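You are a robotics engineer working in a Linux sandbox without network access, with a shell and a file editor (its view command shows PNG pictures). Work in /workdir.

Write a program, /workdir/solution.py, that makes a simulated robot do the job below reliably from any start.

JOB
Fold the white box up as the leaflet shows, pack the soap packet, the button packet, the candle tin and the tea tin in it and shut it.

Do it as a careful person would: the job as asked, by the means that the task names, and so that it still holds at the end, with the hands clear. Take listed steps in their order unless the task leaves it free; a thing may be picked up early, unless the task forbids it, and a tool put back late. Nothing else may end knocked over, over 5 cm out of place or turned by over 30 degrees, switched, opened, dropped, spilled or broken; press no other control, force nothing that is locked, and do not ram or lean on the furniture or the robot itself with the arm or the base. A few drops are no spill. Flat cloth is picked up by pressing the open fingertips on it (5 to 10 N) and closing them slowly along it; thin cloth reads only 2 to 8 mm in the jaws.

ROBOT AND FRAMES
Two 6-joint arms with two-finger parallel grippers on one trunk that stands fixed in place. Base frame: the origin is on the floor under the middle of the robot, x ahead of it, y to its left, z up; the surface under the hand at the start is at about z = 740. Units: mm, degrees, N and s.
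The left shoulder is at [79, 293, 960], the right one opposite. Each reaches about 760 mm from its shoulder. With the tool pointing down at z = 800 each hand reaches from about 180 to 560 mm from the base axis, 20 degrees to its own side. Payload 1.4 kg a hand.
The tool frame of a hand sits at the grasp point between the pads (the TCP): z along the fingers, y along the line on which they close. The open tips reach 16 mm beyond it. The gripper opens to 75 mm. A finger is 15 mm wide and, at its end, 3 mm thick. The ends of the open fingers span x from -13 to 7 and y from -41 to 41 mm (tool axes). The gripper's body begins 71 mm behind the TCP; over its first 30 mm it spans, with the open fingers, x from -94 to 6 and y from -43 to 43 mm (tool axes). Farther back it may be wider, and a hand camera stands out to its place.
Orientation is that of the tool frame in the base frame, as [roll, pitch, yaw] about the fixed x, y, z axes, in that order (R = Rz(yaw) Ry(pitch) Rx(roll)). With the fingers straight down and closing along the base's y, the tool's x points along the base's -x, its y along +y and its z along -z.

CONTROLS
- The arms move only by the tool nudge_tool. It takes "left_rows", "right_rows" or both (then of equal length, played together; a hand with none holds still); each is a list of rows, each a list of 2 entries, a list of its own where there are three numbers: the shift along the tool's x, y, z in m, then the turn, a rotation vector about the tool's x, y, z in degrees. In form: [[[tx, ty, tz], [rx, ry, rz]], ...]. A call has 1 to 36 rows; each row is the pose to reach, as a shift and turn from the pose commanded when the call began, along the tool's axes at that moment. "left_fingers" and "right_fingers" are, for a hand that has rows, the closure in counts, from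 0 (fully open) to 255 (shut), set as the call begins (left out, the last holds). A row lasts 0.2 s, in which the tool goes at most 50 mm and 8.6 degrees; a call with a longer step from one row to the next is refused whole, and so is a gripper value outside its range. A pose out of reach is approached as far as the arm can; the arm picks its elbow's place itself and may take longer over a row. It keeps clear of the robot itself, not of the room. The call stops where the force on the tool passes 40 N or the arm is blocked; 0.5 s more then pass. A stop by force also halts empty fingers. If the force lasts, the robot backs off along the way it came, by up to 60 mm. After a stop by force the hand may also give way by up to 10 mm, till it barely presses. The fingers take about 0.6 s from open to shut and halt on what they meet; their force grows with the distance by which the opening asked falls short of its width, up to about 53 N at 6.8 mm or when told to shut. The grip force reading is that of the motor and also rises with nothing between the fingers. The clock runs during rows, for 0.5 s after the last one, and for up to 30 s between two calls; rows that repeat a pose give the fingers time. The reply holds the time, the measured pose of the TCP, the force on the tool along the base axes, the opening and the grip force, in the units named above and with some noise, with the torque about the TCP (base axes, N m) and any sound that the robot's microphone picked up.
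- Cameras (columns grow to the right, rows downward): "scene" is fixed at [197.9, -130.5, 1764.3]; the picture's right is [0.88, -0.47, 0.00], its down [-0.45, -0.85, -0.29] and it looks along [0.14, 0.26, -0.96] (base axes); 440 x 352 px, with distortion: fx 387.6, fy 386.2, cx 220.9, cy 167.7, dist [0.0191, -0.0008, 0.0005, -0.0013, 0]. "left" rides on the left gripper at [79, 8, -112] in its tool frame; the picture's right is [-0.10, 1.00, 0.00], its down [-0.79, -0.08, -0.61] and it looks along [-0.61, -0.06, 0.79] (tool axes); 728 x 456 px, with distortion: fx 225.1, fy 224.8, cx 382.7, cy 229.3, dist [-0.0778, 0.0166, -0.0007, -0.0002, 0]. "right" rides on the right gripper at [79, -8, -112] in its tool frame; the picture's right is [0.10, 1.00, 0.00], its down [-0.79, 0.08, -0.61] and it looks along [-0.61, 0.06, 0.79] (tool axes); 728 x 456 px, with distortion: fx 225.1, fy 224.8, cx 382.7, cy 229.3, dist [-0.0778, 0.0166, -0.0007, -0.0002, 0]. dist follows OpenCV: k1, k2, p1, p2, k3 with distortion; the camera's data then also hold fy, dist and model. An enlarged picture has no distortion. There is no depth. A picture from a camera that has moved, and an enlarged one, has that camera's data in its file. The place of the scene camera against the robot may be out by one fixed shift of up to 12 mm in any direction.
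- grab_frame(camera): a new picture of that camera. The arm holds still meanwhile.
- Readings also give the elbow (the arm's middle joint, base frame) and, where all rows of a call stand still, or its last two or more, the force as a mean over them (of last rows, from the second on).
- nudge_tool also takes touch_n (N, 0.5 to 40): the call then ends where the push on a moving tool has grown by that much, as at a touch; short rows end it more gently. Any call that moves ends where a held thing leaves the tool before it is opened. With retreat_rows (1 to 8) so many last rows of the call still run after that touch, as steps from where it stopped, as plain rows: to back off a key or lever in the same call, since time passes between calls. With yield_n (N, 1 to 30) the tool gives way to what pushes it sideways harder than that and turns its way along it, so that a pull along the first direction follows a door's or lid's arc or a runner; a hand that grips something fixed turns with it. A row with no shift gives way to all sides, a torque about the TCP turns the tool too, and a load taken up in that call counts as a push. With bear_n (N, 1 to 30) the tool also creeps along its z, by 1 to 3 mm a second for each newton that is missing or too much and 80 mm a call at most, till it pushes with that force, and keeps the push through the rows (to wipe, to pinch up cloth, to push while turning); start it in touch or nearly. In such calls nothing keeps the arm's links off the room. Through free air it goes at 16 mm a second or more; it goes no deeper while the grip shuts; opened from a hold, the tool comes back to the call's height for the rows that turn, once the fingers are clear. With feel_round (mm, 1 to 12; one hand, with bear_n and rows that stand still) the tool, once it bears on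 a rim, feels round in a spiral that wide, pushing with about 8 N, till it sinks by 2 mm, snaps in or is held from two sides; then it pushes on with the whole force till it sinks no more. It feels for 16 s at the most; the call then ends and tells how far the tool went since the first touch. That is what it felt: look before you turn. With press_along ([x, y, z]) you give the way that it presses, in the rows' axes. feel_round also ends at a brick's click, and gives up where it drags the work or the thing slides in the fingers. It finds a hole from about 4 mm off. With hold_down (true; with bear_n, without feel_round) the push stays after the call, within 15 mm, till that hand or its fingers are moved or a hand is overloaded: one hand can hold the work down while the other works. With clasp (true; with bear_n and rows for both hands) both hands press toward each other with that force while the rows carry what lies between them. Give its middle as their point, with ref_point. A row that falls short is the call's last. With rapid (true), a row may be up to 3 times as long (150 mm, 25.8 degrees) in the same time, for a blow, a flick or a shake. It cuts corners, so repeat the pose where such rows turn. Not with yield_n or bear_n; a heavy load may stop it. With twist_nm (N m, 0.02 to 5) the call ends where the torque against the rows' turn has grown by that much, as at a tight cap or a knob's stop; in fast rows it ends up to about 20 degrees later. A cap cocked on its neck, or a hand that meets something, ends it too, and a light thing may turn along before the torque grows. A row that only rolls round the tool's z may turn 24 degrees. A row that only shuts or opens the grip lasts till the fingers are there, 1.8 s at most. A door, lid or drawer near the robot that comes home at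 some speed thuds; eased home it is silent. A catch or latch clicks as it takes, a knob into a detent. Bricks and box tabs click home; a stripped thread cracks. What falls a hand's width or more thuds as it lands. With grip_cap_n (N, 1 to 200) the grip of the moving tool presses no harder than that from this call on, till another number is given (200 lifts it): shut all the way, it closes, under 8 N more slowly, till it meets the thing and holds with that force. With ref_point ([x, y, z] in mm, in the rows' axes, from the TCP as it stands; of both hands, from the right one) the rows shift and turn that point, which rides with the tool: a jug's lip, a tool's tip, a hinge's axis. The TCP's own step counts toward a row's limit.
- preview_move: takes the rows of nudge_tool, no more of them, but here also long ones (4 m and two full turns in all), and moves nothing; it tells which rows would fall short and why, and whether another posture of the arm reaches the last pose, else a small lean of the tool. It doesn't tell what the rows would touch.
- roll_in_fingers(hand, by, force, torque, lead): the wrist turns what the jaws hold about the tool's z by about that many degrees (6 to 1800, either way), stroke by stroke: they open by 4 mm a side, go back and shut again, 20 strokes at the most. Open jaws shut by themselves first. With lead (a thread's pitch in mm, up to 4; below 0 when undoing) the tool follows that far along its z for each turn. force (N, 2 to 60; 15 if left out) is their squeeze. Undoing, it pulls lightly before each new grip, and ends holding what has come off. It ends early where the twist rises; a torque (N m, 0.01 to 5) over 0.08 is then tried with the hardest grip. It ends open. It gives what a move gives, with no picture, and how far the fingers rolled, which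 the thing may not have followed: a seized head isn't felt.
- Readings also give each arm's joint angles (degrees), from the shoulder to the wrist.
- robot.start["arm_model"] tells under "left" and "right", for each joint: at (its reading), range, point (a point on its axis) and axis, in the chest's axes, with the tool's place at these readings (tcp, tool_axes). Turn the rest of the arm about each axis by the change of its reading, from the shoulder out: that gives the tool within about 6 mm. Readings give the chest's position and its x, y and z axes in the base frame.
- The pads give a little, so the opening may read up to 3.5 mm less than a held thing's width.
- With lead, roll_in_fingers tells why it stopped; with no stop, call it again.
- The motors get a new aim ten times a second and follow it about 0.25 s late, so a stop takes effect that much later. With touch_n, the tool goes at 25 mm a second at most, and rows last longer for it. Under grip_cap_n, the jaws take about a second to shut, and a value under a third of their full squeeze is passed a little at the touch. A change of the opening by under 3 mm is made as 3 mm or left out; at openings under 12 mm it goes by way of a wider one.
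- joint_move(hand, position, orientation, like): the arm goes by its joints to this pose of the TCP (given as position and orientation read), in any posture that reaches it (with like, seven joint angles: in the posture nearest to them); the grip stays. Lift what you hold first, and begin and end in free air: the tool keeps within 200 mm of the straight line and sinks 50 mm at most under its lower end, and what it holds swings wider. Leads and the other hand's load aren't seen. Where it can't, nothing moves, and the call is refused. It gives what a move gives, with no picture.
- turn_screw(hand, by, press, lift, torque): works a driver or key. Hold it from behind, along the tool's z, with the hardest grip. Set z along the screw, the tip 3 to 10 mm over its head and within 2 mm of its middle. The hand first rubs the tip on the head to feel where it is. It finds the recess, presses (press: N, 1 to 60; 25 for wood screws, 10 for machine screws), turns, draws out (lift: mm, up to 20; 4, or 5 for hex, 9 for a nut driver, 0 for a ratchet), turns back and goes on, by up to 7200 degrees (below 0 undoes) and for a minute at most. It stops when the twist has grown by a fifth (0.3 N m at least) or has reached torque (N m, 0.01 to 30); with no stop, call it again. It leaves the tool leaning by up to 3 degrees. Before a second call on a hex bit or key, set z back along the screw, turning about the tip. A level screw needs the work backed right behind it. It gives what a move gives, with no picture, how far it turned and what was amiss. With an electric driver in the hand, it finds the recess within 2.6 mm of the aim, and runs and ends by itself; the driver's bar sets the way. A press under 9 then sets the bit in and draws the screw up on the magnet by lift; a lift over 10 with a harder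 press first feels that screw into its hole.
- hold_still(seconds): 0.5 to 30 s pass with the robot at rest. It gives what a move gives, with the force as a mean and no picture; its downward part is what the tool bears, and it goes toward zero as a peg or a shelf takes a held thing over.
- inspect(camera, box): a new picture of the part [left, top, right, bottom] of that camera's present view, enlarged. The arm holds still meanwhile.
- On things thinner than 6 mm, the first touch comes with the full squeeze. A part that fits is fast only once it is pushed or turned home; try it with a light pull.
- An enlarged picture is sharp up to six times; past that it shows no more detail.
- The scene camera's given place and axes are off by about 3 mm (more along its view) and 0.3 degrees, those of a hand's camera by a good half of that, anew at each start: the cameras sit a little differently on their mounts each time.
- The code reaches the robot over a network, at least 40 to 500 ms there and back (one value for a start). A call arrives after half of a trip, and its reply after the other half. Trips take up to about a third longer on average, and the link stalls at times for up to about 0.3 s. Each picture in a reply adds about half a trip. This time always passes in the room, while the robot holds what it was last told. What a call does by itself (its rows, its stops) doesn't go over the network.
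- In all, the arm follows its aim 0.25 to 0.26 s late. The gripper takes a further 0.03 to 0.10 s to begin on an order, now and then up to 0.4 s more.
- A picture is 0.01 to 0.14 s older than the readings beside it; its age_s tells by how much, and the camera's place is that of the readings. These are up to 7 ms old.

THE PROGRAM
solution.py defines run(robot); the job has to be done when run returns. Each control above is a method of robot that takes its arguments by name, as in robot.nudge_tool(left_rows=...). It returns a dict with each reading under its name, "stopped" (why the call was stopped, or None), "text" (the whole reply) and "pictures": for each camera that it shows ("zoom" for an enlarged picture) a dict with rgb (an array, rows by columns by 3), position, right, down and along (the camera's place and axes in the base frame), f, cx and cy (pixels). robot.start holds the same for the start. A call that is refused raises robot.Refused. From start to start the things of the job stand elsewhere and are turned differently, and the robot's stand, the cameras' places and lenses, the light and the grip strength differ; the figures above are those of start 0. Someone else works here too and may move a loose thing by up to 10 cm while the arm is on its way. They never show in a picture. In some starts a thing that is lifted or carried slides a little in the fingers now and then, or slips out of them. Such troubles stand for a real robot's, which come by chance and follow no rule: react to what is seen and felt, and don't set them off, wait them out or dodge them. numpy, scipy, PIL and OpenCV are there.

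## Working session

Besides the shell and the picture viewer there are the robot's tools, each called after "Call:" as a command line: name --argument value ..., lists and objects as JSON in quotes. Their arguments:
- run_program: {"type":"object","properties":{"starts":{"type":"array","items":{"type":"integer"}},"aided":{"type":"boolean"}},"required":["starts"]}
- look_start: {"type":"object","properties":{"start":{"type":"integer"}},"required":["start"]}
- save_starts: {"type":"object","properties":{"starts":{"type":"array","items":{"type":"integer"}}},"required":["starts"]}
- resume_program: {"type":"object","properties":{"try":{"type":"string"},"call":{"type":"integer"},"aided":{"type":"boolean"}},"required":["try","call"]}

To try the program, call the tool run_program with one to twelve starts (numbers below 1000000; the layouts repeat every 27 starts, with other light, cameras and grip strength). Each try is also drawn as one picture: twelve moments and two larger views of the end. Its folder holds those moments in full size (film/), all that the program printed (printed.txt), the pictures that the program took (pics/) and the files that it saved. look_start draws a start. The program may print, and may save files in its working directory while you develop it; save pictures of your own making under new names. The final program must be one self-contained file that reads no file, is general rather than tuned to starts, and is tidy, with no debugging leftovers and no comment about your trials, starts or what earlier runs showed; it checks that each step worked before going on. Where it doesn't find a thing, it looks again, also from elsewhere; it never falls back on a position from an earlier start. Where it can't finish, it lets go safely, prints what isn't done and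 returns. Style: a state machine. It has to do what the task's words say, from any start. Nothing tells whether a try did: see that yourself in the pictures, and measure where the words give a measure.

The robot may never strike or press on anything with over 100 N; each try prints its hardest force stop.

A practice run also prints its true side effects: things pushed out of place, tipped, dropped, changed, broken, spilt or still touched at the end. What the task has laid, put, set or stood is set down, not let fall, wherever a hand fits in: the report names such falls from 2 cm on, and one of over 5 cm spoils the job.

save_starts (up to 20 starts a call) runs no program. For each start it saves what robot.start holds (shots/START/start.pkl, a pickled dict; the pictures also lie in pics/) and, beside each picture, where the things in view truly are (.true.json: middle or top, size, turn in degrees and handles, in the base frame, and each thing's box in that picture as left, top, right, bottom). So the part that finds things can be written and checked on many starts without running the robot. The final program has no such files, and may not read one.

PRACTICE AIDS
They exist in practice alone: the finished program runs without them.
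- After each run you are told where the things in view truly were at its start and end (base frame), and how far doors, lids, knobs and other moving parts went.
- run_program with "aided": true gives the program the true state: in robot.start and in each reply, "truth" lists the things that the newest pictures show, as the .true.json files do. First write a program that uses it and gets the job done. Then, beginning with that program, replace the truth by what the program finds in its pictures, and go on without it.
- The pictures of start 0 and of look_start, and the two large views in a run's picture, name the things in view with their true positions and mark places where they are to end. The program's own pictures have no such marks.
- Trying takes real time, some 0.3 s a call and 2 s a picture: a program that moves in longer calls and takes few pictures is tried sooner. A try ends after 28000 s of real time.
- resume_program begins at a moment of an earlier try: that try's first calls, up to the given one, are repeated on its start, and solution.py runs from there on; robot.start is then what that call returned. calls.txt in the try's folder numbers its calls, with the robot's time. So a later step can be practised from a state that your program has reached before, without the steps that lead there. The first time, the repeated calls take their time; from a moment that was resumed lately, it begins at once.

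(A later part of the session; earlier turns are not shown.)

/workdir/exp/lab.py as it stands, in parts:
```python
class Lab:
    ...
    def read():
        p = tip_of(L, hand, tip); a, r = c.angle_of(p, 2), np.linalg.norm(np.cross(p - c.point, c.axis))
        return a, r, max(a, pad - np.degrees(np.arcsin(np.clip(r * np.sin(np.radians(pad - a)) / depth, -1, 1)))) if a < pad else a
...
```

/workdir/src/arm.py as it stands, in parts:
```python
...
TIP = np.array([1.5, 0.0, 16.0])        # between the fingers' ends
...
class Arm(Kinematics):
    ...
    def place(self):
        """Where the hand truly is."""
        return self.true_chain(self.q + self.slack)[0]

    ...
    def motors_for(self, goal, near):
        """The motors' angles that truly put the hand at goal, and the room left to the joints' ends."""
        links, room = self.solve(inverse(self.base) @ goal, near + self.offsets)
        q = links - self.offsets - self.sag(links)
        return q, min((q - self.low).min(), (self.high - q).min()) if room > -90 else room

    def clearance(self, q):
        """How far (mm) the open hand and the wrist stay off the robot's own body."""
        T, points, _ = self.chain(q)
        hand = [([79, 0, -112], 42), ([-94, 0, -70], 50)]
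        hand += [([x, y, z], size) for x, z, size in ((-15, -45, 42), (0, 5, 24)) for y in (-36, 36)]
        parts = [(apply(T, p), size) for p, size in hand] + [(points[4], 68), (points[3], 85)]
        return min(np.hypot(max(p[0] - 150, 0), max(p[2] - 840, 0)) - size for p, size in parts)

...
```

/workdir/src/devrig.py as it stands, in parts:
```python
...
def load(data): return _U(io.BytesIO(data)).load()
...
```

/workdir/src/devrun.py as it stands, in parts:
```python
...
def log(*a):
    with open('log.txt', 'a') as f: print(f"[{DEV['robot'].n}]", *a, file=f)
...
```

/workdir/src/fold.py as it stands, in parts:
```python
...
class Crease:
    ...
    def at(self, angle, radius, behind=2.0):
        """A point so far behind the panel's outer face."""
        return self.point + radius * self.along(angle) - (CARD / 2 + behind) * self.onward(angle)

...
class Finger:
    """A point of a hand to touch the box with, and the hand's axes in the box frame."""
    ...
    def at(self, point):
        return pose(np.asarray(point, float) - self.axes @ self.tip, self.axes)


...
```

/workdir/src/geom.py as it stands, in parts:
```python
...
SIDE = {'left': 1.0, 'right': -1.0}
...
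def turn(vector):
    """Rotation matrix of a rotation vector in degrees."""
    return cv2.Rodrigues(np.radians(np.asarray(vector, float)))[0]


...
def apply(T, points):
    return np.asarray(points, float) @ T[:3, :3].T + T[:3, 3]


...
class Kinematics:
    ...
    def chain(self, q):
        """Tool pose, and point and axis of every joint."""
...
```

```bash
cd /workdir && R=runs/080_start319; grep -n "table" $R/log.txt | cut -c1-400; awk '/EARS/{p=1} p' $R/log.txt | cut -c1-200; N=$(grep -m2 EARS $R/log.txt | tail -1 | tr -d '[' | cut -d']' -f1); echo; tools/fn.sh $R $N 436 2>/dev/null | cut -c1-170 | head -50 || true; cat tools/fn.sh; grep table runs/080_start317/log.txt | cut -c1-400
```

```text
2:[28] table 127.0 605.0 box [291.3 -38.7] 20.6 ([294.0, -42.0], 20.0) [[386.0, 295.0], [219.0, -351.0], [342.0, 211.0], [397.0, -230.0]] [(array([-0.2,  0.9, -0.1,  2. ,  0.5, -3.7]), array([18.8, -1.9, -1.8])), (array([ 0.1,  0.8, -0. , -1. , -1.3, -1.8]), array([14.4, -2.1, -1.7]))]
[294] EARS t 0
[298]     look 0.87 (307,-7,6) err(-3,4,0) 
[319]   fold_back_ear left left back ear  (310,-11,6) LBE=92 LS=77
[321] EARS t 311
[325]     look 0.91 (308,-6,6) err(-2,5,0) LS=76/77 LBE=94/92 RS=81/81
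[341]   fold_front_ear left left front ear  (313,-9,4) LFE=46 LS=80
[343] EARS t 337
[347]     look 0.86 (310,-5,5) err(-3,4,1) LS=80/80 LFE=47/46 LBE=94/92 RS=81/81
[358]   fold_front_ear left left front ear FAILED left hand would fall short: row 4, 5 (row 4: the arm would meet the robot's body; short by 12.0 mm and 0.0 degrees; no clear posture reaches the last 
[358] FAILURE left hand would fall short: row 4, 5 (row 4: the arm would meet the robot's body; short by 12.0 mm and 0.0 degrees; no clear posture reaches the last pose from here; it does with the too
[366] EARS t 360
[370]     look 0.86 (310,-4,5) err(-3,4,1) LS=80/80 LFE=47/46 LBE=93/92 RS=81/81
[382]   fold_front_ear left left front ear FAILED a hand fell short of its goal (313,-8,4) 
[382] FAILURE a hand fell short of its goal
[390] EARS t 384
[394]     look 0.83 (301,-25,5) err(-2,4,0) LS=80/80 LFE=47/46 LBE=93/92 RS=81/81
[405]   fold_front_ear left left front ear FAILED left hand would fall short: row 4, 5 (row 4: the arm would meet the robot's body; short by 14.0 mm and 0.0 degrees; no clear posture reaches the last 
[405] FAILURE left hand would fall short: row 4, 5 (row 4: the arm would meet the robot's body; short by 14.0 mm and 0.0 degrees; no clear posture reaches the last pose from here; it does with the too
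[413] EARS t 407
[417]     look 0.87 (301,-25,5) err(-2,4,0) LS=80/80 LFE=47/46 LBE=93/92 RS=81/81
[428]   fold_front_ear left left front ear FAILED left hand would fall short: row 4, 5 (row 4: the arm would meet the robot's body; short by 13.0 mm and 0.0 degrees; no clear posture reaches the last 
[428] FAILURE left hand would fall short: row 4, 5 (row 4: the arm would meet the robot's body; short by 13.0 mm and 0.0 degrees; no clear posture reaches the last pose from here; it does with the too
[436] EARS t 430

#!/bin/bash
awk -F'[][]' -v a=$2 -v b=$3 '$2>=a && $2<=b' /workdir/runs/$1*/fine.txt | sed 's/  */ /g; s/\[ /[/g; s/ \]/]/g' | cut -c1-${W:-170}
[28] table 172.0 670.0 box [367.6 -48.4] -2.6 ([367.0, -48.0], -2.0) [[408.0, 236.0], [277.0, -283.0], [325.0, 163.0], [465.0, -272.0]] [(array([ 0.5,  1. , -0.3, -3. , -0. , -2.1]), array([7.4, 3.9, 0. ])), (array([-0.4,  0.9,  0.2,  1.8,  0.2,  2. ]), array([23.8, -4.8, -4.2]))]
```

```bash
cd /workdir && tools/fn.sh 080_start319 325 384; python3 - <<'EOF'
exec(open('/workdir/tools/dev.py').read())
import re
n,job=load(open('runs/080_start319/mark_343.pkl','rb').read())
for h,a in job.rig.arms.items(): print(h,(a.place-a.reading)[:3,3],a.offsets,a.base[:3,3])
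EOF
grep -h "^\[[0-9]*\] table" runs/0[67]*/log.txt | sed 's/ box.*(array/ (array/' | cut -c1-120 | sort -k3,4 -u | head -40
```

```text
[327] go (310, -11, 6) | r [30.6 -3.9 14.6] F [-0.1 1.6 -1.5] g0 
[329] go (310, -10, 6) | r [24.5 -2.5 3.] F [-0.1 1.8 -3.1] g0 
[331] go (310, -10, 6) | r [25. -4.9 -0.] F [-0.1 0.7 -13.9] g0 
[333] roun (310, -10, 6) | l [29.7 106.9 152.9] F [0.2 0.7 2.] g0 
[335] go (310, -10, 6) | l [-97.5 150.1 67.3] F [-0.4 -1.3 -2.7] g0 
[337] go (310, -10, 6) | l [-98.8 136. 18.9] F [-0.4 -0.6 -1.8] g0 
[339] go (313, -9, 4) LFE=87 LS=92 | l [-69.4 80. 33.4] F [4.3 -1. -1.4] g0 
[341] go (313, -9, 4) LFE=46 LS=80 | l [-101.6 99.1 76.1] F [0.3 0.2 1.5] g0 
[349] go (313, -9, 4) | r [29.6 -4.2 16.4] F [-0.2 1.9 -2.2] g0 
[351] go (313, -8, 4) | r [24.3 -4.8 2.7] F [0.1 2.7 -3.9] g0 
[353] go (313, -8, 4) | r [24. -6.4 0.3] F [-0.1 1.3 -14.4] g0 
[355] roun (313, -8, 4) | l [27.4 103.3 158.1] F [-0.1 0.1 -0.] g0 
[357] go (313, -8, 4) | l [-112.7 112.8 73.6] F [-0.1 -0.1 0.6] g0 
[358] go (313, -8, 4) | l [-112.7 112.8 73.6] F [-0.1 -0.1 0.6] g0 
[372] go (313, -8, 4) | r [28.2 -1.4 13.6] F [-0.3 0.3 -0.1] g0 
[374] go (313, -8, 4) | r [25. -3. 2.9] F [-0.2 1. -2.3] g0 
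[376] go (313, -8, 4) | r [25.6 -5.4 0.3] F [-0.3 0.5 -13.8] g0 
[378] roun (313, -8, 4) | l [30.3 104.1 159.2] F [-0. -0.4 -0.9] g0 
[380] go (313, -8, 4) | l [-112.5 109.2 75.2] F [0.1 -0.1 -0.3] g0 
[382] go (313, -8, 4) | l [-112.6 103. 38.2] F [0. 0. 0.] g0 
left [ 1.5  9.9 -4.4] [-0.2  0.7 -0.1  2.   0.5 -3.7] [17.3 -1.4 -2. ]
right [-3.5  1.6 -0.6] [ 0.2  0.9 -0.1 -1.  -1.3 -1.8] [14.9 -2.4 -1.8]
[28] table 102.0 580.0 (array([ 0.2,  0.5,  0.3, -1.9,  0.7, -1.4]), array([ 9.1, -1.7,  0.3]))]
[28] table 122.0 600.0 (array([-0.3,  0.7, -0.1, -0.9,  0.2,  0.9]), array([14.4, -2.3, -1. ]))]
[28] table 127.0 605.0 (array([ 0.1,  0.6,  0.1, -0.9, -1.4, -2. ]), array([11.9, -2.7, -2. ]))]
[28] table 132.0 620.0 (array([ 0.4,  1. , -0.2, -5.2, -0.5,  2.4]), array([ 6.5, -7.6,  2.3]))]
[28] table 137.0 615.0 (array([-0.3,  0.9, -0.1,  1.1,  0.7, -0.3]), array([22.6, -0.3, -3.3]))]
[28] table 142.0 620.0 (array([ 0.2,  1. ,  0.4, -0.4,  0.9,  0.5]), array([19.8, -1.1, -0.8]))]
[28] table 157.0 635.0 (array([ 0.3,  1. , -0.3, -3.2,  0.7,  3.6]), array([12.3,  2.6,  1.9]))]
[28] table 162.0 650.0 (array([ 0.1,  1.1,  0.1, -2.1, -3. , -0.4]), array([12.9, -4.4, -0.4]))]
[28] table 162.0 675.0 (array([-0.2,  0.9, -0.1,  0.6, -0.6,  0.3]), array([19.1, -1.4, -3.2]))]
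[28] table 167.0 670.0 (array([ 0.4,  1.4, -0.6,  0.8,  4. , -2.1]), array([21.6,  2.7, -5. ]))]
[28] table 167.0 675.0 (array([-0.2,  0.9, -0.2,  0.7, -0.5,  0.5]), array([17. , -0.3, -3.3]))]
[28] table 202.0 695.0 (array([-0. ,  1.6, -0.2,  2.7, -0.5,  0.7]), array([20.5, -5.3, -4.3]))]
[36] table 202.0 725.0 (array([-0.3,  1.3,  0.4,  5.2, -0.8,  1. ]), array([39.3,  3.4, -3.1]))]
[28] table 212.0 690.0 (array([ 0.8,  0.6, -0. , -0.1,  2.7, -0.1]), array([ 3.8,  4.5, -0.2]))]
[28] table 212.0 725.0 (array([-0.6,  1.5,  0.3,  5.2, -0.8,  1. ]), array([39. ,  5.8, -3.1]))]
[28] table 217.0 695.0 (array([-0.3,  0.9,  0. ,  0.8,  2.2,  2.7]), array([20.5, -0.1, -1.7]))]
[28] table 217.0 705.0 (array([ 0.3,  0.9,  0.2, -0.9,  0.7,  1.1]), array([14.2, -1.1,  1.2]))]
[28] table 217.0 725.0 (array([-0.6,  1.4,  0.3,  5.1, -0.8,  1. ]), array([38.5,  5.2, -2.4]))]
[28] table 222.0 645.0 (array([ 0.2,  1. ,  0.4, -0.5,  0.9,  0.5]), array([20.4, -0.9, -0.3]))]
[28] table 222.0 690.0 (array([-0.1,  0.8, -0.1,  0.9,  1.1,  0.1]), array([18. , -0.2, -2.8]))]
[28] table 227.0 730.0 (array([ 0.5,  1. , -0.7, -2.9,  0.2, -4.2]), array([3.6, 0.5, 0.7]))]
[28] table 227.0 735.0 (array([ 0.6,  1.6, -0.6, -3.6,  0.9,  4. ]), array([14.6, -0.2,  0.1]))]
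[28] table 232.0 715.0 (array([-0.6,  1.1,  0.1, -1. , -1.3, -1.1]), array([27. , -3.8, -1.4]))]
[28] table 257.0 735.0 (array([-0.3,  0.5,  0.3,  0.8, -2. , -2.8]), array([13.8, -3.8, -2.7]))]
[28] table 262.0 755.0 (array([-0.8,  1.1,  0.5,  2.4, -0.9,  4. ]), array([30.9,  0.8, -3.7]))]
[28] table 267.0 755.0 (array([-0.7,  1. ,  0.8,  2.1, -1. ,  4.2]), array([31.2,  1.1, -1.8]))]
[28] table 267.0 760.0 (array([ 0.7,  0.8, -0.4, -0.2,  2.4,  1. ]), array([5.5, 4.9, 0.2]))]
[28] table 267.0 765.0 (array([ 0.7,  0.7, -0.3, -0.3,  2.4,  1.4]), array([5.5, 4.1, 0.6]))]
[28] table 82.0 625.0 (array([ 0.5,  0.6, -0.3, -0.5,  1.1,  3.2]), array([ 8.5, -1.1, -1.1]))]
```

```bash
cd /workdir && python3 - <<'EOF'
import glob,re
for r in sorted(glob.glob('runs/0[678]*')):
    try: L=open(r+'/log.txt').read().splitlines(); F=open(r+'/fine.txt').read().splitlines()
    except: continue
    if int(r[5:8])<62: continue
    fine={int(l[1:l.index(']')]):re.sub(r'\s+',' ',l) for l in F}
    for l in L:
        if 'fold_front_ear' in l:
            n=int(l[1:l.index(']')])
            a,b=fine.get(n-4,''),fine.get(n-2,'')
            m=re.search(r'\((\d+), (-?\d+), (-?\d+)\)',a)
            if not m: continue
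            x,y,h=map(int,m.groups()); s=1 if 'left left' in l else -1
            import math
            ex=x-100*math.cos(math.radians(h))-s*100*math.sin(math.radians(h))
            print(round(ex),r[5:],'L' if s>0 else 'R',(x,y,h),a.split('|')[-1].split('F')[0],'->',b.split(')')[-1][:70])
EOF
```

```text
197 065_start36 L (295, 17, -1)  l [-95.9 135.9 17.4]  ->  LFE=99 LS=92 | l [-65. 77. 35.6] F [ 3.8 -1.2 -3.1] g0 
201 065_start36 L (297, 18, -2)  l [-108.7 97. 29.7]  ->  LFE=145 LS=88 | l [-35.9 62. 34.4] F [ 1.1 -0.3 -2.4] g0 
228 065_start37 L (323, 12, -3)  l [-97.3 137.5 18.2]  ->  LFE=92 LS=92 | l [-67.7 76. 35.1] F [ 4.1 -0.9 -1.6] g0 
233 065_start37 L (326, 13, -4)  l [-111. 101.2 28.1]  ->  LFE=144 LS=91 | l [-38.7 60.2 35.4] F [ 1.1 0. -1.9] g0 
221 065_start37 R (326, 19, -3)  r [ -97.2 -138.8 17.5]  ->  RFE=94 RS=92 | r [-64.9 -79.2 35.4] F [ 3.7 0.9 -2. ] g0 
226 065_start37 R (329, 18, -2)  r [-112.5 -96.8 28.6]  ->  RFE=145 RS=90 | r [-39.1 -62.7 32.4] F [ 0.9 0.1 -1.2] g0 
257 065_start44 L (364, -1, 4)  l [-97.4 136.5 17.8]  ->  LFE=92 LS=92 | l [-67.7 79.6 34.6] F [ 4.1 -0.7 -1.5] g0 
260 065_start44 L (365, 1, 3)  l [-111.6 98.2 28.7]  ->  LFE=145 LS=89 | l [-38. 64.1 33.1] F [ 1.1 0. -1. ] g0 
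271 065_start44 R (366, 4, 3)  r [ -99.4 -140.4 13.5]  ->  RFE=97 RS=92 | r [-66.3 -78.8 36.1] F [ 3.7 0.5 -0.9] g0 
275 065_start44 R (368, 3, 4)  r [-113. -98.7 27.2]  ->  RFE=143 RS=88 | r [-37.4 -61.9 34.7] F [ 0.9 -0. -1.4] g0 
261 065_start50 L (369, -1, 5)  l [-97.9 138.5 18.7]  ->  LFE=91 LS=92 | l [-69.2 79. 34.4] F [ 4.4 -0.9 -1.6] g0 
262 065_start50 L (370, 0, 5)  l [-112. 98.7 28.5]  ->  LFE=146 LS=88 | l [-37.7 64.7 33. ] F [ 0.9 0.2 -0.7] g0 
279 065_start50 R (370, 2, 5)  r [ -94.6 -141.1 15.9]  ->  RFE=85 RS=92 | r [-71.9 -83.9 35.3] F [ 4.1 1.8 -1.2] g0 
280 065_start50 R (371, 2, 5)  r [-111.2 -103.1 27.8]  ->  RFE=144 RS=87 | r [-34.1 -61.5 35.5] F [ 0.7 0.2 -1.7] g0 
280 065_start68 L (369, 9, -6)  l [-97.4 137.1 19.3]  ->  LFE=84 LS=92 | l [-74.3 80.6 34.1] F [ 4.6 -1.5 -1.3] g0 
281 065_start68 L (370, 10, -6)  l [-111.7 102.2 26.9]  ->  LFE=144 LS=88 | l [-33.9 60.3 35.1] F [ 0.8 0.2 -1.6] g0 
260 065_start68 R (370, 17, -6)  r [ -98. -139. 13.1]  ->  RFE=87 RS=92 | r [-65.9 -81.7 36.1] F [ 4. 0.8 -1.6] g0 
267 065_start68 R (374, 16, -4)  r [-111.8 -101.2 27.7]  ->  RFE=148 RS=90 | r [-38.7 -64.3 33.9] F [ 0.9 -0.3 -0.9] g0 
266 068_start33 L (355, 15, -6)  l [-97.3 136.7 17.9]  ->  LFE=89 LS=92 | l [-70.6 80. 35.1] F [ 4. -1.6 -1. ] g0 
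269 068_start33 L (356, 15, -7)  l [-110.9 102.9 28.8]  ->  LFE=144 LS=91 | l [-38.4 62. 35.3] F [ 0.8 0.1 -1.5] g0 
247 068_start33 R (357, 20, -6)  r [ -98. -138. 16.]  ->  RFE=91 RS=92 | r [-63.4 -80. 38.3] F [ 3.6 0.8 -2.1] g0 
254 068_start33 R (361, 19, -4)  r [-111.5 -100.8 29.3]  ->  RFE=148 RS=91 | r [-40.2 -64. 34.4] F [ 1.1 -0. -1.3] g0 
235 068_start48 L (333, -2, -1)  l [-97.6 138.5 17.2]  ->  LFE=85 LS=92 | l [-70.5 80.9 34.9] F [ 4.3 -1.2 -1.2] g0 
239 068_start48 L (335, -1, -2)  l [-112.1 104.1 27. ]  ->  LFE=146 LS=90 | l [-38.1 62.4 34.3] F [ 1. 0. -1.3] g0 
232 068_start48 R (335, 1, -2)  r [ -97.7 -139.1 16. ]  ->  RFE=91 RS=92 | r [-66.3 -78.8 36.3] F [ 3.9 0.8 -1.5] g0 
239 068_start48 R (339, 0, 0)  r [-111.6 -100. 27.5]  ->  RFE=144 RS=88 | r [-36.6 -61.6 33.9] F [ 0.8 -0.1 -0.9] g0 
194 068_start63 L (292, 16, -1)  l [-97.2 137.3 19.4]  ->  LFE=96 LS=92 | l [-67.6 77.4 35.1] F [ 3.9 -0.9 -1.5] g0 
199 068_start63 L (295, 18, -2)  l [-107.9 99.5 27. ]  ->  LFE=145 LS=90 | l [-38.7 61. 32.2] F [ 1. 0.4 -0.2] g0 
191 068_start63 R (294, 24, -2)  r [ -99.4 -138.9 15. ]  ->  RFE=86 RS=92 | r [-65.9 -82.4 37.3] F [ 4. 0.9 -1.9] g0 
198 068_start63 R (298, 22, 0)  r [-110.4 -100.1 28. ]  ->  RFE=146 RS=89 | r [-40.2 -63.4 34.8] F [ 0.9 0.2 -1.8] g0 
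200 068_start67 L (296, 16, -2)  l [-96.7 138.4 18.5]  ->  LFE=98 LS=92 | l [-67.3 78. 34.2] F [ 3.8 -0.8 -0.8] g0 
202 068_start67 L (298, 17, -2)  l [-109.5 97.7 29.1]  ->  LFE=143 LS=90 | l [-39.6 62.7 33.4] F [ 0.9 -0.2 -1.3] g0 
195 068_start67 R (298, 21, -2)  r [ -97.9 -139. 15.2]  ->  RFE=90 RS=92 | r [-64.7 -80.2 37. ] F [ 3.8 0.4 -1.3] g0 
201 068_start67 R (301, 19, 0)  r [-108.8 -99.2 28. ]  ->  RFE=147 RS=90 | r [-41.3 -64. 33.4] F [ 1.2 0. -1.2] g0 
257 068_start77 L (364, -3, 4)  l [-97. 137.3 18. ]  ->  LFE=90 LS=92 | l [-67. 78.8 36.1] F [ 3.8 -1.1 -2. ] g0 
262 068_start77 L (367, -2, 3)  l [-112.8 101.2 27.8]  ->  LFE=147 LS=91 | l [-40.2 62.9 34.5] F [ 1. 0. -1.3] g0 
272 068_start77 R (367, 0, 3)  r [ -97.6 -139.4 17.9]  ->  RFE=89 RS=92 | r [-68.7 -80.5 35.8] F [ 4. 1.3 -1.3] g0 
276 068_start77 R (369, 0, 4)  r [-114. -103.1 27.5]  ->  RFE=144 RS=91 | r [-39.9 -61.4 34.1] F [ 1.2 -0.1 -1.2] g0 
240 069_start42 L (342, 5, 1)  l [-99. 138.7 16.6]  ->  LFE=90 LS=92 | l [-66.9 77.6 35.3] F [ 3.9 -1. -1.3] g0 
246 069_start42 L (344, 7, -1)  l [-112.7 101. 28.4]  ->  LFE=147 LS=90 | l [-40.2 63.2 33.7] F [ 1.1 -0. -0.9] g0 
242 069_start42 R (344, 9, -1)  r [ -97.5 -137.9 17.5]  ->  RFE=104 RS=92 | r [-66.3 -78.8 35.5] F [ 3.7 0.7 -1. ] g0 
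246 069_start42 R (346, 8, 0)  r [-110.5 -96.3 28.8]  ->  RFE=145 RS=90 | r [-39.7 -63.8 33.3] F [ 0.9 -0. -1. ] g0 
252 069_start43 L (352, 1, 0)  l [-96.9 137.1 16.9]  ->  LFE=89 LS=92 | l [-68.6 79.9 34.8] F [ 4.2 -1.6 -1.8] g0 
257 069_start43 L (355, 1, -1)  l [-112.1 101.2 26.7]  ->  LFE=143 LS=89 | l [-37.4 61.2 34. ] F [ 1. 0.1 -1.2] g0 
253 069_start43 R (355, 4, -1)  r [ -97.9 -139.8 15.7]  ->  RFE=89 RS=92 | r [-67. -80.5 37.1] F [ 3.8 1. -1.5] g0 
260 069_start43 R (358, 3, 1)  r [-112.3 -102.5 26.5]  ->  RFE=145 RS=90 | r [-38.5 -62.4 34.6] F [ 0.9 -0. -1.2] g0 
202 069_start49 L (312, -9, 6)  l [-98.9 135.7 19.2]  ->  LFE=94 LS=92 | l [-66.3 78.9 34.4] F [ 3.9 -1.1 -2.1] g0 
206 069_start49 L (314, -8, 5)  l [-112.6 98.5 28.8]  ->  LFE=145 LS=89 | l [-40.2 64. 32.8] F [ 1. -0. -1.] g0 
223 069_start49 R (314, -7, 5)  r [ -98.2 -139.2 16.2]  ->  RFE=95 RS=92 | r [-66.6 -77.3 36.5] F [ 3.8 0.8 -1.4] g0 
228 069_start49 R (317, -8, 6)  r [-111.9 -99.6 28.8]  ->  RFE=146 RS=91 | r [-41.2 -62.4 33.8] F [ 1.1 -0.2 -0.9] g0 
242 069_start51 L (344, 8, 1)  l [-97.7 136.8 21.1]  ->  LFE=86 LS=92 | l [-71.8 76.6 33.5] F [ 4.3 -1.2 -1.5] g0 
245 069_start51 L (345, 9, 0)  l [-110.5 102.6 27.6]  ->  LFE=145 LS=91 | l [-38.6 62. 34.8] F [ 1.1 -0.2 -1.7] g0 
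247 069_start51 R (345, 12, 1)  r [ -98.5 -139.9 15.5]  ->  RFE=89 RS=92 | r [-65.7 -80.1 36.8] F [ 3.5 1. -1.2] g0 
252 069_start51 R (348, 11, 2)  r [-111.4 -102.7 27.8]  ->  RFE=147 RS=90 | r [-37.8 -62.8 34.8] F [ 1.1 0.2 -1.7] g0 
238 069_start53 L (340, -3, 1)  l [-97.4 136.9 17.6]  ->  LFE=94 LS=92 | l [-66.8 77.9 35.4] F [ 3.8 -1.2 -2. ] g0 
243 069_start53 L (343, -2, 0)  l [-111.5 100.5 27.4]  ->  LFE=145 LS=89 | l [-41.5 63.7 34.5] F [ 1. 0.2 -1. ] g0 
245 069_start53 R (343, 1, 1)  r [ -98. -139.3 17.5]  ->  RFE=96 RS=92 | r [-67.3 -79. 35.7] F [ 3.8 0.9 -1.2] g0 
249 069_start53 R (345, 1, 2)  r [-110.6 -99. 28.6]  ->  RFE=145 RS=92 | r [-39.8 -62.7 33.9] F [ 1. 0.2 -1.3] g0 
232 069_start65 L (330, 12, -1)  l [-98. 138.6 16.3]  ->  LFE=99 LS=92 | l [-66.4 77.8 35.1] F [ 3.8 -0.9 -1.1] g0 
237 069_start65 L (333, 13, -2)  l [-111.2 96.9 27.5]  ->  LFE=145 LS=92 | l [-40.5 61.7 32.9] F [ 1.1 0.3 -0.3] g0 
230 069_start65 R (333, 16, -2)  r [ -98.6 -140.7 15.5]  ->  RFE=91 RS=92 | r [-67.2 -80.8 37.5] F [ 3.9 0.6 -1.4] g0 
236 069_start65 R (336, 15, 0)  r [-112.7 -101.7 27.9]  ->  RFE=147 RS=89 | r [-38.2 -63.9 34.3] F [ 0.8 0.1 -1.4] g0 
218 072_start45 L (318, -8, 0)  l [-97.9 137.9 17.9]  ->  LFE=92 LS=92 | l [-68.3 77.1 35.6] F [ 3.7 -0.9 -1.6] g0 
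223 072_start45 L (321, -7, -1)  l [-111.5 99.6 28.4]  ->  LFE=146 LS=89 | l [-37.3 61.5 34.3] F [ 0.8 0. -1.6] g0 
219 072_start45 R (321, -5, -1)  r [ -96.5 -135.3 17.3]  ->  RFE=91 RS=92 | r [-69.3 -80.5 35.2] F [ 4.2 1.1 -1.6] g0 
223 072_start45 R (323, -6, 0)  r [-111.8 -100.2 27.9]  ->  RFE=144 RS=91 | r [-41. -63.7 33.9] F [ 1.2 0.1 -1.3] g0 
244 072_start46 L (346, 5, 1)  l [-99.3 137.8 17.7]  ->  LFE=97 LS=92 | l [-66.6 78.2 34.3] F [ 3.7 -1. -1.2] g0 
249 072_start46 L (349, 6, 0)  l [-112.1 98.7 28.4]  ->  LFE=144 LS=91 | l [-39.5 63.7 34.3] F [ 0.9 -0.2 -1.4] g0 
249 072_start46 R (349, 9, 0)  r [ -96.1 -138.5 17.2]  ->  RFE=92 RS=92 | r [-66.4 -77.6 36.1] F [ 3.7 1.2 -1.8] g0 
254 072_start46 R (352, 8, 1)  r [-111.2 -101.7 28. ]  ->  RFE=145 RS=92 | r [-38.3 -61.1 34. ] F [ 1. -0.2 -1.1] g0 
245 072_start47 L (345, -11, 0)  l [-98.5 136.3 17.7]  ->  LFE=94 LS=92 | l [-67.4 76.6 35.6] F [ 3.9 -0.8 -1.5] g0 
251 072_start47 L (347, -10, -2)  l [-110.7 100.5 27. ]  ->  LFE=146 LS=90 | l [-39.3 62.8 34.2] F [ 0.9 0. -1.1] g0 
245 072_start47 R (348, -8, -2)  r [ -98. -137.5 14.8]  ->  RFE=117 RS=91 | r [-60.9 -78.4 38.8] F [ 3.1 0.9 -1.9] g0 
248 072_start47 R (350, -9, -1)  r [-107.4 -91.3 31.3]  ->  RFE=143 RS=84 | r [-39. -64.7 35.3] F [ 0.9 0.4 -1.6] g0 
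247 072_start52 L (343, 1, -2)  l [-97.1 137.3 19.2]  ->  LFE=91 LS=92 | l [-70.9 77.7 35. ] F [ 4.2 -0.9 -1.5] g0 
249 072_start52 L (344, 2, -3)  l [-113.2 99.7 28.9]  ->  LFE=144 LS=91 | l [-41.3 63.1 34.3] F [ 1. 0. -1.2] g0 
240 072_start52 R (345, 7, -3)  r [ -97.9 -140. 15.3]  ->  RFE=87 RS=92 | r [-67.9 -80. 36.6] F [ 4. 1.2 -1.7] g0 
246 072_start52 R (348, 6, -1)  r [-112.4 -101.1 28. ]  ->  RFE=144 RS=90 | r [-37.9 -59.8 33.6] F [ 1. -0.1 -1. ] g0 
255 072_start55 L (346, -1, -5)  l [-97.7 136. 19.7]  ->  LFE=84 LS=92 | l [-74.4 77. 33.6] F [ 4.4 -1.2 -1. ] g0 
256 072_start55 L (347, 1, -5)  l [-113.4 102.8 26.9]  ->  LFE=145 LS=92 | l [-39.4 61.3 34.2] F [ 1. 0. -1.1] g0 
240 072_start55 R (348, 7, -5)  r [ -97.7 -139.1 16. ]  ->  RFE=134 RS=92 | r [-55. -74.7 38.1] F [ 2.7 0.3 -1.7] g0 
251 072_start66 L (356, 5, 3)  l [-96. 137.8 17.9]  ->  LFE=86 LS=92 | l [-68.3 79.7 35.1] F [ 4.2 -1.3 -1.8] g0 
257 072_start66 L (359, 5, 1)  l [-110.9 103.2 28.1]  ->  LFE=149 LS=91 | l [-38.1 63. 34. ] F [ 1.1 0.3 -0.9] g0 
261 072_start66 R (359, 8, 1)  r [ -97.6 -139.4 17. ]  ->  RFE=91 RS=92 | r [-69.6 -80.7 36. ] F [ 4. 1.2 -1.3] g0 
265 072_start66 R (361, 8, 2)  r [-113. -100.9 29.2]  ->  RFE=143 RS=92 | r [-40.9 -62.3 34.3] F [ 1.2 0.1 -1.4] g0 
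230 074_start200 L (328, 15, -1)  l [-99. 136.4 18.7]  ->  LFE=90 LS=92 | l [-70.2 77.5 33.8] F [ 4.1 -0.9 -0.5] g0 
233 074_start200 L (329, 16, -2)  l [-112. 100.1 28.1]  ->  LFE=144 LS=90 | l [-41.2 63.9 34.7] F [ 1.1 -0.3 -1.7] g0 
227 074_start200 R (329, 21, -1)  r [ -99.9 -140.9 11.5]  ->  RFE=89 RS=92 | r [-64.4 -80.9 38.3] F [ 3.6 0.5 -1.4] g0 
235 074_start200 R (333, 20, 1)  r [-112. -101.2 28. ]  ->  RFE=147 RS=90 | r [-38.7 -62.1 34. ] F [ 1. -0.3 -0.9] g0 
254 074_start201 L (357, 4, 2)  l [-99.1 139.2 15.8]  ->  LFE=96 LS=92 | l [-67. 77.2 36.7] F [ 3.9 -0.4 -1. ] g0 
257 074_start201 L (359, 5, 1)  l [-111.4 99.4 28.6]  ->  LFE=146 LS=88 | l [-36.8 62.2 33.9] F [ 1. 0.1 -0.9] g0 
261 074_start201 R (359, 9, 1)  r [ -98.7 -138.6 16.6]  ->  RFE=95 RS=92 | r [-67.4 -80. 35.8] F [ 3.9 1.1 -1.6] g0 
262 074_start201 R (360, 8, 1)  r [-111.3 -98.7 29. ]  ->  RFE=142 RS=92 | r [-39.6 -63.5 33.8] F [ 1.1 0.3 -1.5] g0 
241 080_start317 L (341, -6, 0)  l [-97.5 138.6 17.7]  ->  LFE=87 LS=92 | l [-68.6 78. 35.3] F [ 4.1 -0.9 -1.5] g0 
249 080_start317 L (345, -5, -2)  l [-111.6 102.9 27.2]  ->  LFE=147 LS=92 | l [-38.8 61.4 34.6] F [ 1. 0. -1.3] g0 
242 080_start317 R (345, 0, -2)  r [ -97.8 -138.7 14.2]  ->  RFE=106 RS=92 | r [-65.4 -79.7 36.1] F [ 3.7 0.9 -1. ] g0 
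245 080_start317 R (347, -1, -1)  r [-109.9 -92.9 29.2]  ->  RFE=140 RS=86 | r [-39.2 -62.9 33.8] F [ 0.9 0.2 -1.1] g0 
200 080_start319 L (310, -10, 6)  l [-98.8 136. 18.9]  ->  LFE=87 LS=92 | l [-69.4 80. 33.4] F [ 4.3 -1. -1.4] g0 
206 080_start319 L (313, -8, 4)  l [ 30.3 104.1 159.2]  ->  | l [-112.5 109.2 75.2] F [ 0.1 -0.1 -0.3] g0 
```

```bash
cd /workdir && cat > tools/t_near.py <<'EOF'
exec(open('/workdir/tools/dev.py').read())
for run in ['080_start319','069_start49','068_start63','068_start67','065_start36']:
    L=open(f'runs/{run}/log.txt').read().splitlines()
    for k,l in enumerate(L):
        if 'fold_front_ear' not in l: continue
        hand='left' if 'left left' in l else 'right'; s=SIDE[hand]
        m=[x for x in L[:k] if 'EARS' in x][-1]; n=int(m[1:m.index(']')])
        try: _,job=load(open(f'runs/{run}/mark_{n}.pkl','rb').read())
        except Exception as e: print(run,e); continue
        box=job.box; a=job.rig.arms[hand]
        f=Finger(hand, turn([-24 * s, 13, 0]) @ np.array([s * Y, s * X, -Z]).T)
        T=box.place@f.at([-112,s*100,26]); q=a.motors_for(T,a.home)[0]; Rd=a.chain(q)[0]
        print(run,n,hand,'true tip',apply(T,TIP),'read tip',apply(Rd,TIP),'tcp',Rd[:3,3],'z axis',Rd[:3,2].round(2),'clear',round(a.clearance(q)),'FAILED' in l)
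EOF
python3 tools/t_near.py
```

```text
080_start319 321 left true tip [184.6  79.9 766. ] read tip [181.9  68.8 770.7] tcp [184.8  74.9 785.3] z axis [-0.2 -0.5 -0.9] clear -31 False
080_start319 343 left true tip [185.3  80.5 766. ] read tip [182.7  69.3 770.7] tcp [185.6  75.4 785.3] z axis [-0.2 -0.5 -0.9] clear -31 True
080_start319 366 left true tip [189.6  85.1 766. ] read tip [187.2  74.2 770.4] tcp [190.3  80.2 785. ] z axis [-0.2 -0.5 -0.9] clear -26 True
080_start319 390 left true tip [189.9  86.  766. ] read tip [187.6  75.1 770.4] tcp [190.7  81.1 785. ] z axis [-0.2 -0.5 -0.9] clear -26 True
080_start319 413 left true tip [179.9  64.2 766. ] read tip [176.7  52.7 771.1] tcp [179.8  58.7 785.6] z axis [-0.2 -0.5 -0.9] clear -36 True
069_start49 369 left true tip [185.4  78.8 766. ] read tip [183.3  68.  771.6] tcp [186.2  74.1 786.2] z axis [-0.2 -0.5 -0.9] clear -30 False
069_start49 391 left true tip [185.6  79.2 766. ] read tip [183.5  68.5 771.6] tcp [186.4  74.6 786.1] z axis [-0.2 -0.5 -0.9] clear -30 False
069_start49 440 right true tip [ 208.8 -115.8  766. ] read tip [ 209.7 -119.4  767.1] tcp [ 213.8 -124.   782. ] z axis [-0.2  0.4 -0.9] clear -2 False
069_start49 462 right true tip [ 208.9 -114.3  766. ] read tip [ 209.9 -117.9  767.1] tcp [ 214.  -122.5  782. ] z axis [-0.2  0.4 -0.9] clear -1 False
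068_start63 281 left true tip [187.5 117.2 766. ] read tip [180.8 119.9 768.1] tcp [185.  124.9 782.8] z axis [-0.3 -0.4 -0.9] clear -29 False
068_start63 303 left true tip [187.7 117.7 766. ] read tip [181.  120.4 768.2] tcp [185.3 125.4 782.8] z axis [-0.3 -0.4 -0.9] clear -29 False
068_start63 352 right true tip [184.3 -77.8 766. ] read tip [179.9 -76.3 767.6] tcp [183.6 -81.6 782.3] z axis [-0.2  0.4 -0.9] clear -32 False
068_start63 374 right true tip [184.8 -73.2 766. ] read tip [180.4 -71.7 767.7] tcp [184.1 -77.  782.4] z axis [-0.2  0.4 -0.9] clear -32 False
068_start67 317 left true tip [185.7 115.8 766. ] read tip [184.8 112.2 769.2] tcp [188.3 117.4 784. ] z axis [-0.2 -0.4 -0.9] clear -29 False
068_start67 339 left true tip [185.6 115.6 766. ] read tip [184.7 112.  769.2] tcp [188.2 117.2 784. ] z axis [-0.2 -0.4 -0.9] clear -29 False
068_start67 388 right true tip [180.2 -79.9 766. ] read tip [179.6 -79.5 767.2] tcp [183.4 -84.7 781.9] z axis [-0.2  0.4 -0.9] clear -31 False
068_start67 410 right true tip [180.8 -76.6 766. ] read tip [180.2 -76.2 767.3] tcp [184.1 -81.4 782. ] z axis [-0.2  0.4 -0.9] clear -31 False
065_start36 277 left true tip [189.1 118.8 766. ] read tip [183.1 122.3 768.3] tcp [187.4 127.2 783. ] z axis [-0.3 -0.4 -0.9] clear -26 False
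065_start36 297 left true tip [194.1 122.9 766. ] read tip [187.9 126.2 768.4] tcp [192.4 131.1 783.1] z axis [-0.3 -0.4 -0.9] clear -21 False
065_start36 342 right true tip [184.8 -70.7 766. ] read tip [180.2 -68.8 767.5] tcp [183.8 -74.2 782.2] z axis [-0.2  0.4 -0.9] clear -32 True
065_start36 357 right true tip [184.8 -70.7 766. ] read tip [180.2 -68.8 767.5] tcp [183.8 -74.2 782.2] z axis [-0.2  0.4 -0.9] clear -32 True
065_start36 372 right true tip [184.8 -70.7 766. ] read tip [180.2 -68.8 767.5] tcp [183.8 -74.2 782.2] z axis [-0.2  0.4 -0.9] clear -32 True
065_start36 387 right true tip [184.8 -70.7 766. ] read tip [180.2 -68.8 767.5] tcp [183.8 -74.2 782.2] z axis [-0.2  0.4 -0.9] clear -32 True
065_start36 402 right true tip [184.8 -70.7 766. ] read tip [180.2 -68.8 767.5] tcp [183.8 -74.2 782.2] z axis [-0.2  0.4 -0.9] clear -32 True
```

```bash
cd /workdir && grep -n "fold_front_ear" runs/069_start49/log.txt | head -2; head -c 1500 runs/080_start319/texts.txt; echo; grep -n "NEAREST\|nearest" runs/069_start49/solution.py; cat src/devrig.py | head -40
```

```text
53:[389]   fold_front_ear left left front ear  (314,-8,5) LFE=49 LS=80
56:[411]   fold_front_ear left left front ear  (314,-8,5) LFE=75
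[358] previ left hand would fall short: row 4, 5 (row 4: the arm would meet the robot's body; short by 12.0 mm and 0.0 degrees; no clear posture reaches the last pose from here; it does with the tool turned by [-3.0, 13.0, -6.0] degrees about the base axes)
[382] nudge left hand out of reach, approached as far as the arm can: row 4 (row 4: the arm would meet the robot's body; short by 13.0 mm and 0.0 degrees) / left joints allow a turn about the tool's z of: [0.0, -10.0]
[405] previ left hand would fall short: row 4, 5 (row 4: the arm would meet the robot's body; short by 14.0 mm and 0.0 degrees; no clear posture reaches the last pose from here; it does with the tool turned by [-3.0, 13.0, -6.0] degrees about the base axes)
[428] previ left hand would fall short: row 4, 5 (row 4: the arm would meet the robot's body; short by 13.0 mm and 0.0 degrees; no clear posture reaches the last pose from here; it does with the tool turned by [-3.0, 13.0, -6.0] degrees about the base axes)

99:        """Joint angles for a pose, found from q on, and the room (degrees) left to the nearest joint's end."""
232:        """For the rays from origin through points: the nearest panel's distance, with 1 at the points."""
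233:        nearest = np.full(len(points), np.inf)
242:            nearest = np.where(hit, np.minimum(nearest, t), nearest)
243:        return nearest
429:NEAREST = 190.0                         # the least x, as it is read, at which the fingers keep clear of the robot's body
778:        """Try each set of angles, and keep the best; among equals, the nearest to the present one."""
839:    """For each cell, how far (mm) the nearest marked one is."""
1214:        nearest = NEAREST + (arm.place - arm.reading)[0, 3]
1221:            return point + max(nearest - self.box.point(*point)[0], 0) * self.box.place[0, :3]


# ---------------------------------------------------------------- development helpers
import pickle, base64
np.set_printoptions(precision=1, suppress=True, linewidth=200)
SHORT = {'wall top': 'rim', 'inner wall': 'inner', 'front wall': 'front', 'back wall': 'back', 'lid flap': 'flap',
         'left lid wing': 'left wing', 'right lid wing': 'right wing'}
def true_angles(truth):
    return {SHORT.get(t['name'][10:], t['name'][10:]): t['now'] for t in truth if 'now' in t and t['name'].startswith('white box')}
def true_place(truth):
    b = [t for t in truth if t['name'] == 'white box']
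    return b[0] if b else None
def abbr(n): return ''.join(w[0] for w in n.split()).upper() if ' ' in n else n
class Counting:
    def __init__(s, robot, n=0):
        s.robot, s.n, s.start, s.Refused, s.truth, s.last = robot, n, robot.start, robot.Refused, robot.start.get('truth'), None
    def __getattr__(s, name):
        def call(**kw):
            s.n += 1
            r = getattr(s.robot, name)(**kw)
            if name != 'preview_move': s.truth = r.get('truth'); s.last = r
            if 'short' in r['text'] or r.get('stopped'):
                with open('texts.txt', 'a') as f: print(f'[{s.n}]', name[:5], ' / '.join(l for l in r['text'].split('\n') if not l.startswith(('left_', 'right_', 'chest', 'time_s', 'truth')))[:400], file=f)
            return r
        return call

import io
class _P(pickle.Pickler):
    def persistent_id(self, o):
        return o.__name__ if isinstance(o, type) and globals().get(o.__name__) is o and o.__module__ in ('<run_path>', '__main__', 'builtins') and o.__name__[0].isupper() else None
class _U(pickle.Unpickler):
    def persistent_load(self, name): return globals()[name]
def dump(o, fn):
    with open(fn, 'wb') as f: _P(f, 2).dump(o)
def load(data): return _U(io.BytesIO(data)).load()
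def _getstate(s):
    d = {k: v for k, v in s.__dict__.items() if k not in ('card', 'light', 'tint', 'warm', 'smoothed', 'rgb', 'hidden')}
    return d | {'png': cv2.imencode('.png', s.rgb)[1], 'hid': cv2.imencode('.png', s.hidden)[1]}
def _setstate(s, d):
    rgb = cv2.imdecode(d.pop('png'), 1); hid = cv2.imdecode(d.pop('hid'), 0)
```

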